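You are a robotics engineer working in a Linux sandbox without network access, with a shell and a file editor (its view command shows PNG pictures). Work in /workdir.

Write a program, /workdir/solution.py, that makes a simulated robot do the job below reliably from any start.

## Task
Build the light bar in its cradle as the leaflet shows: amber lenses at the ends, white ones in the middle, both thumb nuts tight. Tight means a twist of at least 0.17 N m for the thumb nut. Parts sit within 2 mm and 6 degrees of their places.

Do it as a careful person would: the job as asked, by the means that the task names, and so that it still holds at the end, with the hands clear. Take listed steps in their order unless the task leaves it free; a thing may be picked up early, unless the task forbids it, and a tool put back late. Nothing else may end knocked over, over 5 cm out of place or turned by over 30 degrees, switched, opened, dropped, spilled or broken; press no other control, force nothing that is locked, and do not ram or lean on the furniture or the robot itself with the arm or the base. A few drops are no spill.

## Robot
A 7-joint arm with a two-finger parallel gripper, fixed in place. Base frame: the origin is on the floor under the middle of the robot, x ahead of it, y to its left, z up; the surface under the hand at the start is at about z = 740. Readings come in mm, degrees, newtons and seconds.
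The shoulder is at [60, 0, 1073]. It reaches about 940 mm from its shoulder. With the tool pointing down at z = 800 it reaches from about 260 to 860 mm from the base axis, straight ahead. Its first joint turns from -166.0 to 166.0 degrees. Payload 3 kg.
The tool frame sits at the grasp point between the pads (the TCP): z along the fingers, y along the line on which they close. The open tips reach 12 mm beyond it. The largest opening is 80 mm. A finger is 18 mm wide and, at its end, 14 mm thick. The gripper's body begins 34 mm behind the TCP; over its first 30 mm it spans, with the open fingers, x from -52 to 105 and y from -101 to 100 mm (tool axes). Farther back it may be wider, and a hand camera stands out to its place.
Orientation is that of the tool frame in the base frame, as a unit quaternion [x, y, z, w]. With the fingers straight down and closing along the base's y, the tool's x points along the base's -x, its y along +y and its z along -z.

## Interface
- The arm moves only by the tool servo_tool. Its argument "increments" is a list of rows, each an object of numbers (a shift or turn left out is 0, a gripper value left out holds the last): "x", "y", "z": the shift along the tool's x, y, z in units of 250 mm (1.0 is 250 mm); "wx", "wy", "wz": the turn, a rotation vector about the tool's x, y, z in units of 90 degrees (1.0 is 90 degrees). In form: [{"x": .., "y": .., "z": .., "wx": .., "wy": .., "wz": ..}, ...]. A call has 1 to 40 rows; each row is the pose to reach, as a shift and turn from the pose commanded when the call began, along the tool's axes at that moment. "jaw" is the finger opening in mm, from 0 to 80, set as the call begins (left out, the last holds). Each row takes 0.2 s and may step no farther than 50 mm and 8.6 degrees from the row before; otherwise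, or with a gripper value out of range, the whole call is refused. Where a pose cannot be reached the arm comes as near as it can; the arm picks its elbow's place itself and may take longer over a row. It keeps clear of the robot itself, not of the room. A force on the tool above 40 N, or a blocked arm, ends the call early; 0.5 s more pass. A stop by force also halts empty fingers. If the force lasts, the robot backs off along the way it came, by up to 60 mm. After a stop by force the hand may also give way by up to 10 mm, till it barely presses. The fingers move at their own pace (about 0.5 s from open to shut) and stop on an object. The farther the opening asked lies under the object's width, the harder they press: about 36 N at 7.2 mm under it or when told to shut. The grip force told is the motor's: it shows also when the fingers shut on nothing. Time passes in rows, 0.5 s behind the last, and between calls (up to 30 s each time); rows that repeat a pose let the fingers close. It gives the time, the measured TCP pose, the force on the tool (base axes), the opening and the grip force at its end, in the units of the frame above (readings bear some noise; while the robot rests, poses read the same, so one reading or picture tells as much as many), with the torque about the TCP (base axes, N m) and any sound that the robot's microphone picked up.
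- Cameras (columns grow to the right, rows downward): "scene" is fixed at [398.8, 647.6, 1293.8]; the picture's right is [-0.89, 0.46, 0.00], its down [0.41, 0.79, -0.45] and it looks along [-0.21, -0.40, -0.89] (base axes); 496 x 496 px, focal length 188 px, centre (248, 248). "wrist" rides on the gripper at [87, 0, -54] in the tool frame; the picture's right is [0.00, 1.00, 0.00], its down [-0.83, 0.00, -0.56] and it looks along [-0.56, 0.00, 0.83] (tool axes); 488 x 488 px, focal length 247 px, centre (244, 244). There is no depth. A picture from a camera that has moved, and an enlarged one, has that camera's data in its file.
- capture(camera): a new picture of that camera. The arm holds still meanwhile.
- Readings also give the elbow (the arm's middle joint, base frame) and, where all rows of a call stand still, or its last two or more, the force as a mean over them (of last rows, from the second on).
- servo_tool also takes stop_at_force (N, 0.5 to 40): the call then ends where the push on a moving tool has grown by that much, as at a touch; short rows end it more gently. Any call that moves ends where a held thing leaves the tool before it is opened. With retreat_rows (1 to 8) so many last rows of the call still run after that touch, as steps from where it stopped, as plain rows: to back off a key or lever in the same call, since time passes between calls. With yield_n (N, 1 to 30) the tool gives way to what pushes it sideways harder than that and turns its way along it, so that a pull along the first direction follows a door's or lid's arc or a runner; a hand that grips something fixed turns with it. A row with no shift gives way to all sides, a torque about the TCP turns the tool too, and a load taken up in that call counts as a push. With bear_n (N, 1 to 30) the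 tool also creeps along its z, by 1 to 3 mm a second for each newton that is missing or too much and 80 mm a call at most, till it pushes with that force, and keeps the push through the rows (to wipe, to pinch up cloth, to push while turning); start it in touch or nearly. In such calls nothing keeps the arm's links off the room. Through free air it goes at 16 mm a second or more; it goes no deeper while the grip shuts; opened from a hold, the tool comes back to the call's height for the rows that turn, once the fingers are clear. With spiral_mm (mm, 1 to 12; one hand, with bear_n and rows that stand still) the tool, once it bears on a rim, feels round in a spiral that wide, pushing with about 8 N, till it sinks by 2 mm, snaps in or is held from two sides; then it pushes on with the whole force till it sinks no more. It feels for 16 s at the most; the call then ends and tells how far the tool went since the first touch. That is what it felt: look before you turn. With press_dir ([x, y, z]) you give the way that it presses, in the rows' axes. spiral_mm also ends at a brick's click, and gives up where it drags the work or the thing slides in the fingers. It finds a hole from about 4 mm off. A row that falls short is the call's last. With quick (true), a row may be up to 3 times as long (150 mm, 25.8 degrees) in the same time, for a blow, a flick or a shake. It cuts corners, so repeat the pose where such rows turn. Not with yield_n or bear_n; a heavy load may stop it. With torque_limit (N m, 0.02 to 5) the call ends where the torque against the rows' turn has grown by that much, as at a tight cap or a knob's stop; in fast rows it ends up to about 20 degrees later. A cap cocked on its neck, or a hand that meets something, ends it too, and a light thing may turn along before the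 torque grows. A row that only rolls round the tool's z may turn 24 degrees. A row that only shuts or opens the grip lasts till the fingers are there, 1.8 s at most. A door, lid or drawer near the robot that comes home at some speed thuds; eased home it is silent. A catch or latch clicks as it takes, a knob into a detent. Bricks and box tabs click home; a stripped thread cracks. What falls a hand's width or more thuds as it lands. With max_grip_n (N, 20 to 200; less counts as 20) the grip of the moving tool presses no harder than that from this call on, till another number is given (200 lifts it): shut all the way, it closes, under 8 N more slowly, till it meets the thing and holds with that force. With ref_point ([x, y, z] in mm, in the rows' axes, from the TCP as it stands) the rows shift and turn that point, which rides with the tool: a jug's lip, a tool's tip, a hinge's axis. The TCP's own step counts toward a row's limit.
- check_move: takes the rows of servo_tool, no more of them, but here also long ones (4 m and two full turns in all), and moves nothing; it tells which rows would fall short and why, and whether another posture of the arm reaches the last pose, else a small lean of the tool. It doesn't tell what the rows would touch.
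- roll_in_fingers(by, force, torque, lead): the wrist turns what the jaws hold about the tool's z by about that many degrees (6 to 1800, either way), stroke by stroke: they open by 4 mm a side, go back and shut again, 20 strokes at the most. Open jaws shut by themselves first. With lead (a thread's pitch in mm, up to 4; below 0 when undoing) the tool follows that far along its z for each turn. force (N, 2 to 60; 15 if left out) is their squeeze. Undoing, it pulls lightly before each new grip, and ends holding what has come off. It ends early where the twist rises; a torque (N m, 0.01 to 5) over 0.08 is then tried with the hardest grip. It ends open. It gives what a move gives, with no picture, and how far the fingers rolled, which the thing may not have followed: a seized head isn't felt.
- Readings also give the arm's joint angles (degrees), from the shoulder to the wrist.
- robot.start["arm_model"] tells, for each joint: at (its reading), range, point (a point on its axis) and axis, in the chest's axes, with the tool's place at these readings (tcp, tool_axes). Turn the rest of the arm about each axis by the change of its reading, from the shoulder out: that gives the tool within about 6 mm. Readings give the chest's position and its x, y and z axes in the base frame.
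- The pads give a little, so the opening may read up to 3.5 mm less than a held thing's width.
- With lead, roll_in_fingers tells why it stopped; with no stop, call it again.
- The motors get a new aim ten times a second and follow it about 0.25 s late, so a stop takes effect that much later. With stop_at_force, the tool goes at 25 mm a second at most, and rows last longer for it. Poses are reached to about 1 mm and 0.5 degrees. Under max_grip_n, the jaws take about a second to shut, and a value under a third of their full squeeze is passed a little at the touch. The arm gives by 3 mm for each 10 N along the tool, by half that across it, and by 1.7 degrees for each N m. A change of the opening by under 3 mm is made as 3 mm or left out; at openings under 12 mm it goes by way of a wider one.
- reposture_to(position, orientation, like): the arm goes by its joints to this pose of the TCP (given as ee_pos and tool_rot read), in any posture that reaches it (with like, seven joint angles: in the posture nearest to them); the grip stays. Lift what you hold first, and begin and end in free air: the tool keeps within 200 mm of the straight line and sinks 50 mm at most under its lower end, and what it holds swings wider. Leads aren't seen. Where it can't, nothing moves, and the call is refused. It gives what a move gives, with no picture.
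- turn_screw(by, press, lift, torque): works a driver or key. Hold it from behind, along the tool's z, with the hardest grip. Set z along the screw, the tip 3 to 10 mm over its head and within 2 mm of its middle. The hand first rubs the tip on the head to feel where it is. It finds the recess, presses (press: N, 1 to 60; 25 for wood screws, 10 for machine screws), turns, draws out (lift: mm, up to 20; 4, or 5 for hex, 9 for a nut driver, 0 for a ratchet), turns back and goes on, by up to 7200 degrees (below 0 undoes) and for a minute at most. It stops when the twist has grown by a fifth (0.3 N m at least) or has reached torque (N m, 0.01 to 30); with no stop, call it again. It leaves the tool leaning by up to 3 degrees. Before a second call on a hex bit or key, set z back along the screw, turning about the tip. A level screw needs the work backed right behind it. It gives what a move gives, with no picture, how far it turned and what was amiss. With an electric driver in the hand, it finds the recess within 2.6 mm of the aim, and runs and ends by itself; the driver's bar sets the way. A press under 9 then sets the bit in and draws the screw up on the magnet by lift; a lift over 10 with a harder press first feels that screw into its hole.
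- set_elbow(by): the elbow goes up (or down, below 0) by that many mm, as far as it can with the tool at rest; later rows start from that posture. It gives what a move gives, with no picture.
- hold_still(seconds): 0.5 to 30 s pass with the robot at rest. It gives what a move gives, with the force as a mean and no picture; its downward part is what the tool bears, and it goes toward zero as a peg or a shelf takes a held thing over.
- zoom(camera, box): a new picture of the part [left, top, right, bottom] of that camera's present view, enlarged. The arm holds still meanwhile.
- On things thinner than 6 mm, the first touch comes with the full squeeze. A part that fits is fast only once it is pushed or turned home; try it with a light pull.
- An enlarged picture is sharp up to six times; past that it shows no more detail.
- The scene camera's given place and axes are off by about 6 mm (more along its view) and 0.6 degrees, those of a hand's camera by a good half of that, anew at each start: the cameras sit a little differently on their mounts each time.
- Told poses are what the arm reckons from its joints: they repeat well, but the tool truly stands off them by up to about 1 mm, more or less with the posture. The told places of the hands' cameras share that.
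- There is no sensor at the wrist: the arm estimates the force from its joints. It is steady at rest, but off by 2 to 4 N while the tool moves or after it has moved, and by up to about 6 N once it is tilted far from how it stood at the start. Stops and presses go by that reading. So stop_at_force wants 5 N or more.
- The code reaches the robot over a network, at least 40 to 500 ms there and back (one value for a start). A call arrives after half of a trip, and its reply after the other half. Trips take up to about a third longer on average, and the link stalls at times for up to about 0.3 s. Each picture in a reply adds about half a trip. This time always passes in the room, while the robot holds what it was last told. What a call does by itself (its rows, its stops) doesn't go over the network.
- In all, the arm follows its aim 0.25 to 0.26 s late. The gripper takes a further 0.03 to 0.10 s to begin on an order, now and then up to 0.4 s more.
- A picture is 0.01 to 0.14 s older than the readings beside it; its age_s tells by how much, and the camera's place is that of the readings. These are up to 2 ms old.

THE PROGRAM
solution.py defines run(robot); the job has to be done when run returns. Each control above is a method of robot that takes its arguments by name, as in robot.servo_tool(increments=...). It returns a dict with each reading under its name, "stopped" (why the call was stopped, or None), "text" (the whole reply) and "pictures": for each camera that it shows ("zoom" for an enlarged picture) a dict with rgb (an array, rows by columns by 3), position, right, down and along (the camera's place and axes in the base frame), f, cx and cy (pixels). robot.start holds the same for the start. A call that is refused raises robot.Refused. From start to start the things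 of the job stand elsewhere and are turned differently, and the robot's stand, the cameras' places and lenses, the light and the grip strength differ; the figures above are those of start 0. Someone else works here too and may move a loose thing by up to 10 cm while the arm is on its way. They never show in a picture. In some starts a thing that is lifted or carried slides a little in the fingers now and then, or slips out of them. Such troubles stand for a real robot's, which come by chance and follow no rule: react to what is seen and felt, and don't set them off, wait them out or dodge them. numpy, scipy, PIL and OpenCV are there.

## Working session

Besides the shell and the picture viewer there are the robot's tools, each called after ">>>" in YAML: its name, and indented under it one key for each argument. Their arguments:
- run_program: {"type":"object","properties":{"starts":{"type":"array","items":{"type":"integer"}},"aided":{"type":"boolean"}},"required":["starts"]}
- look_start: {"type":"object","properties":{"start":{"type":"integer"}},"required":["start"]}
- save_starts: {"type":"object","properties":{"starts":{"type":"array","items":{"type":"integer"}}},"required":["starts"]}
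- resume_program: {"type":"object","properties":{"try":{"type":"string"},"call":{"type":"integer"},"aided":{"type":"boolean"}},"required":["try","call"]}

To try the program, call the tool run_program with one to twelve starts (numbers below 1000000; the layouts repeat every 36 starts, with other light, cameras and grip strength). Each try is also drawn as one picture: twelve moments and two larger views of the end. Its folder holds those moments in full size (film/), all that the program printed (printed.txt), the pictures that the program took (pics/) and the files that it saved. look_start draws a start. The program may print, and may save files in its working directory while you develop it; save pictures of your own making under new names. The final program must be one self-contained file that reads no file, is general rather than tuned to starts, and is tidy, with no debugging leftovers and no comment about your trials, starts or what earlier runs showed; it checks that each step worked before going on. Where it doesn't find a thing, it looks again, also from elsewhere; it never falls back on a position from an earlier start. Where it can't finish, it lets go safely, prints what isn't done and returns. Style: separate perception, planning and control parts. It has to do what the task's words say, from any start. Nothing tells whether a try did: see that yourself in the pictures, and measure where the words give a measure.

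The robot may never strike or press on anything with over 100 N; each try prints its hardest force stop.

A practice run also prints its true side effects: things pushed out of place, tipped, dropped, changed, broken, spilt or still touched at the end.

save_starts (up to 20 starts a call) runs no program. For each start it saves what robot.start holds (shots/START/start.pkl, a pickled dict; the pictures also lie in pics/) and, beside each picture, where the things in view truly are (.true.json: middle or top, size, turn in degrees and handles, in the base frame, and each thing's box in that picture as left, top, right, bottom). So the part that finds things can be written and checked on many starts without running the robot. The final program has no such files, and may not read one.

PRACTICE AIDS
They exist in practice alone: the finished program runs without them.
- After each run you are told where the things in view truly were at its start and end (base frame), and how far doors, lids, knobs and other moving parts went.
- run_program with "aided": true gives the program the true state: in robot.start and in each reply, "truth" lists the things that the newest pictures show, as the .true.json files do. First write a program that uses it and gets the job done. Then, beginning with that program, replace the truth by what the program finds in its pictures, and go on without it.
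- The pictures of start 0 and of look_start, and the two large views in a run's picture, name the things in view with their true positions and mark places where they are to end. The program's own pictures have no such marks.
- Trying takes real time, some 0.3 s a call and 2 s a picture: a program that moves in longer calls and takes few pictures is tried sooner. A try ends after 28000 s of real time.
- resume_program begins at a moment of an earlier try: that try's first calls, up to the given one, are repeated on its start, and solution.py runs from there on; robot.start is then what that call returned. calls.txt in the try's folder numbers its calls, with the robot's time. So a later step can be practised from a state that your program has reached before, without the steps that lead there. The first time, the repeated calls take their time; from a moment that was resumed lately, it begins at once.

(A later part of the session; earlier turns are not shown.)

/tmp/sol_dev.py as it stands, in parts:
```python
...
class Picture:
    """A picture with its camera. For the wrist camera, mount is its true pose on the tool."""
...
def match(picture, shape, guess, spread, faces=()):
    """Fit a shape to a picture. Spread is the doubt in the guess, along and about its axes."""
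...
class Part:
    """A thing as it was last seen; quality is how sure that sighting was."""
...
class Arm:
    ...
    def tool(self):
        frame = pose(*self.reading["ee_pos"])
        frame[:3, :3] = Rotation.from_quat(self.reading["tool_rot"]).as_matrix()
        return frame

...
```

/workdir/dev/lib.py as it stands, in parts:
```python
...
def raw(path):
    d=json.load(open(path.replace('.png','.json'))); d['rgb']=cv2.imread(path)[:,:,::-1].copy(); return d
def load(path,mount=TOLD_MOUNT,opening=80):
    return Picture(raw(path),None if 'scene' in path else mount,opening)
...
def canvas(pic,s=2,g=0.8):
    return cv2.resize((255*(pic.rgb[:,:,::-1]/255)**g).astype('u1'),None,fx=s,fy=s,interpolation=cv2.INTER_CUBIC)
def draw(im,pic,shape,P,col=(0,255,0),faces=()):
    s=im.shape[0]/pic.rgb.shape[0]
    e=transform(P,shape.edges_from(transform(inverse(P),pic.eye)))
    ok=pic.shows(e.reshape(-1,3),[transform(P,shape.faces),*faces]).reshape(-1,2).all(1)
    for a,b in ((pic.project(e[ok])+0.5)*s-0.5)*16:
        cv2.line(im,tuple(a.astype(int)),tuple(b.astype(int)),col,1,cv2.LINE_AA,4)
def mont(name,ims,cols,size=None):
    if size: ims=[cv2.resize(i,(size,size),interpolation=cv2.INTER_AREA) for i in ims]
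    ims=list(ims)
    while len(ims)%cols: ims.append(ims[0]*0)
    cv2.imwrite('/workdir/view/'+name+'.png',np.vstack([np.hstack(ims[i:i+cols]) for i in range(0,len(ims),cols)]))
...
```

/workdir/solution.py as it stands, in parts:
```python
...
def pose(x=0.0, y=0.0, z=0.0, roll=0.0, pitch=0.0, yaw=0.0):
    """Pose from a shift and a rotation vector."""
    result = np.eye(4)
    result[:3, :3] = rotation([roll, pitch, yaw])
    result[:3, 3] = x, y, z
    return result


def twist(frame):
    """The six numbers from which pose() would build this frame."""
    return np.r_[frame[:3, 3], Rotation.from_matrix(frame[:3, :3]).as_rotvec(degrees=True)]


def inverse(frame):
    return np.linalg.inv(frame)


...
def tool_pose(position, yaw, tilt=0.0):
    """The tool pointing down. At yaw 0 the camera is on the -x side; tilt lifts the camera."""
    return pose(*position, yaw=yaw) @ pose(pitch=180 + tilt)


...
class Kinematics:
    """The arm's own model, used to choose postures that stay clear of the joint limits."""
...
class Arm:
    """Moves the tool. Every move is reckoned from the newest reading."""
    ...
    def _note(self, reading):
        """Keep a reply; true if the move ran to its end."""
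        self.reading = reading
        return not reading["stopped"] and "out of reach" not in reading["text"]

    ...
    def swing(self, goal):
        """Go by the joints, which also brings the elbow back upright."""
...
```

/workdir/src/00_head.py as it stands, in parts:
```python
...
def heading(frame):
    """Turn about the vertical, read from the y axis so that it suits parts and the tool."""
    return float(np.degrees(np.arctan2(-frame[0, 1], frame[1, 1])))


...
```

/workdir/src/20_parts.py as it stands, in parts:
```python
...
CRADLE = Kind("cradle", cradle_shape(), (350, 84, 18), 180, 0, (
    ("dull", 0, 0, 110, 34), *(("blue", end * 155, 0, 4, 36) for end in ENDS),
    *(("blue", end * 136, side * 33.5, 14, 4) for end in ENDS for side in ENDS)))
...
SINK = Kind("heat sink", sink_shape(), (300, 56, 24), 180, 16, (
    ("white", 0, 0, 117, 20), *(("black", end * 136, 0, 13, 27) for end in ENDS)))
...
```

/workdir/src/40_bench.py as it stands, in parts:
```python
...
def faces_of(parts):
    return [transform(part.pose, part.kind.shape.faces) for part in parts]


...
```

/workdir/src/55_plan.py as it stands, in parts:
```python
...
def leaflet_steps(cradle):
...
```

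>>> run_program:
  starts: [2]
  aided: true

```text
start 2: the program ran to its end; ended at 73 s after 59 calls; force stops 0; side effects: none; picture: runs/013_start2/film.png
truly, at the start (base frame, mm): finned heat sink middle [332.0, 56.0, 776.0], turned -87.0 degrees; driver block middle [442.0, -225.0, 753.0], turned 0.0 degrees; square led module middle [346.0, 265.0, 747.0], turned 56.0 degrees; square reflector middle [365.0, 384.0, 748.0], turned 110.0 degrees; amber lens middle [394.0, -371.0, 746.0], turned -44.0 degrees; square led module middle [361.0, 467.0, 747.0], turned 111.0 degrees; square reflector middle [628.0, 473.0, 748.0], turned -143.0 degrees; white lens middle [309.0, -350.0, 746.0], turned -108.0 degrees; square led module middle [462.0, 460.0, 747.0], turned -28.0 degrees; square reflector middle [443.0, 340.0, 748.0], turned -166.0 degrees; white lens middle [473.0, -337.0, 746.0], turned 133.0 degrees; square led module middle [529.0, 354.0, 747.0], turned 46.0 degrees; square reflector middle [711.0, 348.0, 748.0], turned -106.0 degrees; amber lens middle [616.0, -394.0, 746.0], turned 124.0 degrees; window cover middle [585.0, 75.0, 759.0], turned 86.0 degrees; end block middle [595.0, -225.0, 758.0], turned -5.0 degrees
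truly, at the end (base frame, mm): finned heat sink middle [332.0, 56.0, 776.0], turned -87.0 degrees; driver block middle [442.0, -225.0, 753.0], turned 0.0 degrees; square led module middle [346.0, 265.0, 747.0], turned 56.0 degrees; square reflector middle [365.0, 384.0, 748.0], turned 110.0 degrees; amber lens middle [394.0, -371.0, 746.0], turned -44.0 degrees; square led module middle [361.0, 467.0, 747.0], turned 111.0 degrees; square reflector middle [628.0, 473.0, 748.0], turned -143.0 degrees; white lens middle [309.0, -350.0, 746.0], turned -108.0 degrees; square led module middle [462.0, 460.0, 747.0], turned -28.0 degrees; square reflector middle [443.0, 340.0, 748.0], turned -166.0 degrees; white lens middle [473.0, -337.0, 746.0], turned 133.0 degrees; square led module middle [529.0, 354.0, 747.0], turned 46.0 degrees; square reflector middle [711.0, 348.0, 748.0], turned -106.0 degrees; amber lens middle [616.0, -394.0, 746.0], turned 124.0 degrees; window cover middle [585.0, 75.0, 759.0], turned 86.0 degrees; end block middle [302.0, -240.0, 758.0], turned -58.0 degrees
```

```bash
cd /workdir; cat runs/013_start2/log.txt
```

```text
swing [ 0.    0.4   0.3   0.24 -0.08 -0.32] [0.6, -0.5, -0.5] [0.1, 0.27, -0.09] 3.8
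fix [ 0.    0.2   0.2  -0.08  0.24  0.4 ] [1.5, -0.7, 0.3] [0.08, 0.26, -0.1] 5.0
fix [ 0.1  -0.4  -0.2  -0.57 -0.08 -0.16] [1.0, 0.2, -0.3] [0.01, 0.22, -0.14] 6.2
fix [ 0.1  -0.5  -0.5   0.16 -0.16 -0.16] [0.9, 0.1, -0.3] [0.01, 0.22, -0.15] 7.4
fix [-0.7   0.5   0.5   0.16 -0.16  0.32] [1.3, -0.4, 0.2] [0.07, 0.22, -0.13] 8.6
fix [ 1.    0.   -0.7  -0.08  0.24 -0.16] [1.4, 0.1, 0.0] [0.03, 0.24, -0.19] 9.8
fix [-0.2  -0.2   0.6  -0.08  0.24 -0.16] [1.0, 0.6, 0.2] [-0.05, 0.16, -0.11] 10.9
zero [-0.1  -0.2   0.5  -0.08  0.24 -0.16] [1.0, 0.8, 0.2] [-0.07, 0.16, -0.11] 12.1
zero [-0.1  -0.2   0.5  -0.08  0.24 -0.16] [1.0, 0.7, 0.1] [-0.06, 0.16, -0.11] 13.3
open 0.3 [-0.1  -0.1   0.2  -0.08  0.24 -0.16] [1.0, 0.7, 0.2] [-0.06, 0.15, -0.12] 14.5
open 0.3 [-0.1  -0.2  -0.1  -0.08  0.24 -0.16] [1.0, 0.8, 0.2] [-0.06, 0.16, -0.11] 15.7
open 0.3 [-0.2  -0.5   0.6  -0.08  0.24 -0.16] [1.2, 0.5, 0.4] [-0.06, 0.16, -0.06] 16.9
open 1 [ 0.   -0.4   0.6  -0.08  0.24 -0.16] [1.3, 0.5, 0.3] [-0.05, 0.17, -0.05] 18.1
open 1 [-0.2  -0.5   0.5  -0.08  0.24 -0.16] [1.5, 0.1, 0.4] [-0.01, 0.14, -0.07] 19.3
open 1 [-0.2  -0.2   0.5  -0.08  0.24 -0.16] [1.3, 0.2, 0.4] [-0.04, 0.13, -0.05] 20.5
open 1 [-0.3  -0.5   0.6  -0.08  0.24 -0.16] [1.8, 0.1, 1.0] [-0.04, 0.17, -0.01] 21.7
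open 3 [-0.2  -0.6   0.9  -0.08  0.24 -0.16] [1.7, -0.2, 1.8] [0.04, 0.14, -0.02] 22.9
open 3 [-0.1  -0.5   0.1  -0.08  0.24 -0.16] [0.8, -0.5, 1.6] [0.02, 0.07, -0.01] 24.0
open 3 [-0.1  -0.7   0.   -0.08  0.24 -0.16] [0.7, 0.0, 1.8] [-0.06, 0.07, 0.01] 25.2
open 3 [-0.3  -0.7   0.5  -0.08  0.24 -0.16] [0.8, 0.6, 1.3] [-0.14, 0.13, 0.03] 26.4
open 10 [-0.8   0.    0.8  -0.08  0.24 -0.16] [0.2, 1.1, -0.1] [-0.25, -0.01, 0.07] 27.6
open 10 [-0.7  -0.2   0.4  -0.08  0.24 -0.16] [1.8, 1.4, 0.4] [-0.31, 0.11, 0.12] 28.7
open 10 [-0.7  -0.2   0.3  -0.08  0.24 -0.16] [-0.8, 1.1, 1.0] [-0.18, -0.2, 0.09] 29.9
open 10 [-0.7  -0.2   0.7  -0.08  0.24 -0.16] [0.2, 0.0, 1.7] [-0.12, -0.03, 0.02] 31.1
open -10 [-1.    0.    0.4  -0.08  0.24 -0.16] [0.2, 0.3, -0.2] [-0.21, -0.01, -0.08] 32.3
open -10 [-0.9  -0.1   0.9  -0.08  0.24 -0.16] [-0.7, 0.5, -0.2] [-0.17, -0.13, -0.03] 33.5
open -10 [-0.3   0.5   0.4  -0.08  0.24 -0.16] [0.3, 0.7, 0.7] [-0.13, -0.03, -0.04] 34.6
open 10 [-0.4   0.1   0.8  -0.08  0.24 -0.16] [0.7, 0.4, 0.5] [-0.16, -0.03, 0.16] 35.8
open 10 [-0.4  -0.3   1.   -0.08  0.24 -0.16] [-0.2, 0.3, -0.2] [-0.17, -0.14, 0.16] 37.0
move [-0.3   0.8  -1.1   0.16 -0.16  0.4 ] [0.4, -0.1, -0.5] [-0.01, 0.0, -0.03] 38.2
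fix [ 0.3  -0.6   0.2   0.24 -0.24 -0.16] [0.2, 0.4, 0.1] [-0.11, 0.01, 0.01] 39.4
fix [-0.1   0.2   0.3  -0.08  0.24 -0.16] [0.8, 0.3, -0.1] [-0.13, 0.02, -0.05] 40.5
fix [-0.2   0.1   0.2  -0.08  0.24 -0.16] [1.1, 0.0, 0.0] [-0.11, 0.03, -0.05] 41.7
move [ 0.3  -1.1  -0.7   0.16 -0.16  0.4 ] [0.9, 0.3, 0.9] [-0.16, 0.0, -0.02] 42.9
fix [-0.2   0.5   0.4   0.24 -0.24 -0.16] [0.7, -0.1, 0.8] [-0.05, 0.01, 0.02] 44.0
fix [-0.2   0.3   0.3  -0.49 -0.16 -0.08] [0.3, 0.0, 1.5] [-0.11, -0.07, -0.03] 45.2
fix [ 0.4  -0.1  -0.7  -0.08  0.24 -0.16] [-0.3, 0.4, 0.9] [-0.18, -0.07, -0.06] 46.4
move [-0.2  -0.1   0.5   0.16 -0.16  0.16] [1.7, 0.2, -0.7] [-0.02, 0.06, -0.03] 47.6
fix [-0.2  -0.2  -0.3  -0.24  0.24  0.16] [1.7, 0.0, -0.3] [0.0, 0.05, -0.05] 48.8
fix [-0.1   0.2   0.7   0.08 -0.24  0.16] [1.2, 0.3, 0.6] [-0.03, 0.02, 0.0] 50.0
fix [-0.1   0.1  -0.3   0.57  0.08 -0.16] [1.3, 0.2, -0.3] [-0.03, 0.0, 0.0] 51.1
yaw 0.2 [-0.1   0.1  -0.4   0.57  0.08 -0.52] [1.3, 0.1, -0.3] [-0.03, 0.01, 0.0] 52.3
yaw 0.2 [-0.1   0.1  -0.4   0.57  0.08 -0.24] [1.1, 0.2, -0.3] [-0.02, 0.01, 0.0] 53.5
yaw 0.2 [-0.1   0.1  -0.4   0.57  0.08 -0.44] [1.1, 0.2, -0.3] [-0.01, 0.02, 0.0] 54.7
yaw 0.2 [-0.1   0.1  -0.4   0.57  0.08 -0.15] [1.2, 0.0, -0.3] [-0.03, 0.03, 0.01] 55.9
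yaw 0.2 [-0.1   0.1  -0.4   0.57  0.08 -0.35] [1.1, 0.1, -0.2] [-0.03, 0.02, 0.01] 57.0
yaw -0.2 [-0.1   0.1  -0.4   0.57  0.08 -0.15] [1.1, 0.0, -0.2] [-0.02, 0.03, 0.01] 58.2
yaw -0.2 [-0.1   0.1  -0.4   0.57  0.08  0.05] [1.2, 0.1, -0.2] [-0.04, 0.03, 0.01] 59.4
yaw -0.2 [-0.1   0.1  -0.4   0.57  0.08 -0.24] [1.2, -0.3, 0.0] [0.0, 0.04, 0.03] 60.6
yaw -0.2 [-0.1   0.1  -0.4   0.57  0.08 -0.04] [1.1, -0.3, 0.0] [0.01, 0.02, 0.02] 61.8
yaw -0.2 [-0.1   0.1  -0.4   0.49  0.16 -0.32] [1.4, -0.3, -0.4] [0.0, 0.04, 0.0] 63.0
y 0.4 [ 0.6   0.6  -0.3   0.49  0.16 -0.32] [1.5, -0.2, -0.1] [-0.04, 0.13, -0.01] 64.2
y 0.4 [ 0.1  -0.2  -0.3   0.49  0.16 -0.32] [1.7, -0.1, 0.1] [-0.04, 0.14, -0.02] 65.3
y 0.4 [ 0.2   0.5  -0.3   0.49  0.16 -0.32] [1.3, 0.0, -0.3] [-0.07, 0.1, -0.01] 66.5
y 0.4 [ 0.2   0.   -0.2   0.49  0.16 -0.32] [1.2, -0.1, -0.2] [-0.06, 0.09, -0.01] 67.7
y -0.4 [ 0.2   0.4  -0.2   0.49  0.16 -0.32] [1.1, 0.0, -0.3] [-0.07, 0.09, -0.02] 68.9
y -0.4 [ 0.2   0.8  -0.2   0.49  0.16 -0.32] [1.1, 0.0, -0.3] [-0.07, 0.07, -0.02] 70.0
y -0.4 [ 0.1   0.1  -0.3   0.49  0.16 -0.32] [1.0, 0.4, 0.5] [-0.09, 0.05, -0.02] 71.2
y -0.4 [ 0.1   0.5  -0.4   0.49  0.16 -0.32] [1.1, 0.4, 0.5] [-0.09, 0.07, -0.02] 72.4
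['stopped', 'text', 'time_s', 'ee_pos', 'tool_rot', 'force', 'torque', 'gripper_width', 'finger_force', 'joint angles', 'elbow', "joints allow a turn about the tool's z of", 'chest position', 'chest axes', 'truth', 'pictures']
```

```bash
cd /workdir && cat > dev/e6.py <<'EOF'

np.set_printoptions(precision=2,suppress=True,linewidth=170)
LOG=open('log.txt','w')
def note(*a): print(*a,file=LOG,flush=True)
def run(robot):
    K=Kinematics(robot.start); a=Arm(robot,K); rng=np.random.default_rng(1)
    for p,y in ([462,50,900],90),([420,90,900],40),([600,-100,880],-20),([700,-300,880],-70):
        g=tool_pose(p,y); a.swing(g); note('swing',twist(inverse(g)@a.tool)); E=[]
        if y==90: note(a.reading['text'][:900])
        for i in range(9):
            d=rng.uniform(-1,1,6)*[15,15,10,3,3,4]; g=g@pose(*d)
            a._note(robot.servo_tool(increments=[dict(zip(['x','y','z','wx','wy','wz'],(d/np.repeat([250,90],3)).tolist()))])); E.append(twist(inverse(g)@a.tool))
        note('  mean',np.mean(E,0),'mid',(np.min(E,0)+np.max(E,0))/2,'ptp',np.ptp(E,axis=0))
EOF
cat src/*.py dev/e6.py > solution.py
```

```text
(no output)
```

>>> run_program:
  starts: [2]
  aided: true

```text
start 2: the program ran to its end; ended at 55 s after 40 calls; force stops 0; side effects: none; picture: runs/014_start2/film.png
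truly, at the start (base frame, mm): finned heat sink middle [332.0, 56.0, 776.0], turned -87.0 degrees; driver block middle [442.0, -225.0, 753.0], turned 0.0 degrees; square led module middle [346.0, 265.0, 747.0], turned 56.0 degrees; square reflector middle [365.0, 384.0, 748.0], turned 110.0 degrees; amber lens middle [394.0, -371.0, 746.0], turned -44.0 degrees; square led module middle [361.0, 467.0, 747.0], turned 111.0 degrees; square reflector middle [628.0, 473.0, 748.0], turned -143.0 degrees; white lens middle [309.0, -350.0, 746.0], turned -108.0 degrees; square led module middle [462.0, 460.0, 747.0], turned -28.0 degrees; square reflector middle [443.0, 340.0, 748.0], turned -166.0 degrees; white lens middle [473.0, -337.0, 746.0], turned 133.0 degrees; square led module middle [529.0, 354.0, 747.0], turned 46.0 degrees; square reflector middle [711.0, 348.0, 748.0], turned -106.0 degrees; amber lens middle [616.0, -394.0, 746.0], turned 124.0 degrees; window cover middle [585.0, 75.0, 759.0], turned 86.0 degrees; end block middle [595.0, -225.0, 758.0], turned -5.0 degrees
truly, at the end (base frame, mm): finned heat sink middle [332.0, 56.0, 776.0], turned -87.0 degrees; driver block middle [442.0, -225.0, 753.0], turned 0.0 degrees; square led module middle [346.0, 265.0, 747.0], turned 56.0 degrees; square reflector middle [365.0, 384.0, 748.0], turned 110.0 degrees; amber lens middle [394.0, -371.0, 746.0], turned -44.0 degrees; square led module middle [361.0, 467.0, 747.0], turned 111.0 degrees; square reflector middle [628.0, 473.0, 748.0], turned -143.0 degrees; white lens middle [309.0, -350.0, 746.0], turned -108.0 degrees; square led module middle [462.0, 460.0, 747.0], turned -28.0 degrees; square reflector middle [443.0, 340.0, 748.0], turned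 -166.0 degrees; white lens middle [473.0, -337.0, 746.0], turned 133.0 degrees; square led module middle [529.0, 354.0, 747.0], turned 46.0 degrees; square reflector middle [711.0, 348.0, 748.0], turned -106.0 degrees; amber lens middle [616.0, -394.0, 746.0], turned 124.0 degrees; window cover middle [585.0, 75.0, 759.0], turned 86.0 degrees; end block middle [595.0, -225.0, 758.0], turned -5.0 degrees
```

```bash
cd /workdir; cat runs/014_start2/log.txt | cut -c1-200
```

```text
swing [ 0.    0.4   0.3   0.24 -0.08 -0.32]
time_s: 3.8
ee_pos: [461.6, 50.0, 899.7]
tool_rot: [0.709, -0.705, 0.001, -0.002]
force: [0.6, -0.5, -0.5]
torque: [0.1, 0.27, -0.09]
gripper_width: 80.1
finger_force: 0.2
joint angles: [10.9, -5.8, -4.0, 155.4, -0.8, 30.1, -82.6]
elbow: [109.9, 4.1, 1395.9]
chest position: [-0.2, 0.1, 1073.0]
chest axes: [[1.0, 0.0, 0.0], [0.0, 1.0, 0.0], [0.0, 0.0, 1.0]]
  mean [-0.04  0.15  0.29 -0.02 -0.    0.05] mid [-0.12  0.2   0.2  -0.05 -0.02  0.  ] ptp [1.4  0.67 0.85 0.54 0.4  0.46]
swing [ 0.23  0.19 -0.5   0.    0.    0.01]
  mean [-0.09  0.13 -0.05 -0.03 -0.02 -0.04] mid [-0.1   0.17 -0.08 -0.01 -0.06 -0.08] ptp [0.9  0.81 0.77 0.52 0.27 0.34]
swing [-0.62 -0.52  0.4  -0.34  0.06  0.04]
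  mean [ 0.07  0.    0.01  0.02  0.03 -0.01] mid [ 0.23  0.1  -0.06  0.01  0.08 -0.03] ptp [1.24 0.72 0.74 0.37 0.46 0.37]
swing [0.09 0.03 0.   0.04 0.25 0.05]
  mean [-0.17 -0.11 -0.02 -0.02  0.02  0.04] mid [ 0.   -0.1  -0.17 -0.02  0.01  0.02] ptp [1.2  1.13 0.91 0.56 0.26 0.35]
```

```bash
cd /workdir && cat > dev/t9.py <<'EOF'
from lib import *
R='/workdir/runs/012_start2/'; mount,cr,tint=pickle.load(open(R+'cal.pkl','rb'))
fs=sorted(glob.glob(R+'pics/*.png'))[19:]
L=lambda i,o: Picture(raw(fs[i]),mount,o,tint)
p=L(3,64); sink=match(p,SINK.shape,cr@pose(z=6),(1,1,1,.3,.3,.3),faces_of([Part(CRADLE,cr)])).pose; print('sink in cradle',twist(inverse(cr)@sink))
sink=pose(*sink[:2,3],cr[2,3]+6,yaw=heading(sink))
built=[Part(CRADLE,cr)]; steps=leaflet_steps(built[0]); steps[0].part=Part(SINK,sink); ims=[]
for n,st in enumerate(steps[1:18],1):
    st.part=Part(st.kind,st.seat); w=st.kind.size[1]; out=f'{st.kind.name:12s}'
    if n in(5,9,13): continue
    p=L(4*n+1,w); h=Part(st.kind,pose(*p.tool[:2,3],p.tool[2,3]-st.kind.grip_z,yaw=heading(sink))); F=faces_of(built+[h])
    m=match(p,SINK.shape,sink,(.7,.7,.3,.1,.1,.1),F); out+=f' hover sink {twist(inverse(sink@pose((inverse(sink)@st.seat)[0,3],0,24))@m.pose@pose((inverse(sink)@st.seat)[0,3],0,24))[:3]} {m.pieces}'
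    if n in (1,2,3,6,10,14):
        im=canvas(p); draw(im,p,SINK.shape,m.pose,faces=F); draw(im,p,st.kind.shape,match(p,st.kind.shape,h.pose,(2,1,2,1,2,1)).pose,(255,0,255)); ims.append(im)
    p=L(4*n+3,w+8); m=match(p,st.kind.shape,st.seat,(1,1,1,.2,.2,1),faces_of(built)); out+=f' left {twist(inverse(st.seat)@m.pose)[[0,1,2,5]]} cam {np.sign((inverse(sink)@p.tool)[0,0])}'
    print(out); built.append(st.part)
mont('a',ims,3,660)
EOF
cd dev; python3 t9.py
```

```text
sink in cradle [ 0.02 -0.02  6.3  -0.03 -0.01  0.15]
driver block hover sink [-0.28  0.17 -0.  ] 38 left [-0.21  0.4   0.6   0.  ] cam -1.0
LED module   hover sink [-0.55 -0.08  0.16] 35 left [-0.58 -0.07  0.43  0.2 ] cam 1.0
LED module   hover sink [-0.5  -0.15  0.06] 16 left [-0.27  0.2   0.49 -0.17] cam 1.0
LED module   hover sink [0.1  0.43 0.  ] 16 left [-0.38  0.27  0.55  0.08] cam -1.0
reflector    hover sink [-0.    0.55 -0.09] 12 left [-0.94  0.76  0.44  0.41] cam 1.0
reflector    hover sink [-0.    0.37 -0.13] 11 left [ 0.17  0.57  0.44 -0.49] cam 1.0
reflector    hover sink [ 0.   -0.21 -0.13] 11 left [-0.04 -0.77  0.44  0.28] cam -1.0
amber lens   hover sink [-0.15  0.16 -0.1 ] 14 left [-0.35  0.61  0.27  0.36] cam 1.0
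white lens   hover sink [-0.39  0.32 -0.05] 13 left [-0.46  0.53  0.22 -0.7 ] cam 1.0
white lens   hover sink [ 0.13 -0.23 -0.05] 18 left [-0.71 -1.38  0.21 -0.62] cam -1.0
end block    hover sink [-0.38  0.36  0.  ] 19 left [ 0.19  0.35  0.48 -0.21] cam 1.0
end block    hover sink [-0.21 -0.31 -0.08] 35 left [ 0.07 -0.44  0.78  0.03] cam -1.0
window cover hover sink [ 0.  0. -0.] 0 left [-0.06 -1.25  2.74 -1.4 ] cam -1.0
thumb nut    hover sink [-0.3   0.65  0.05] 10 left [-0.26  0.45  3.85 -0.  ] cam -1.0
```

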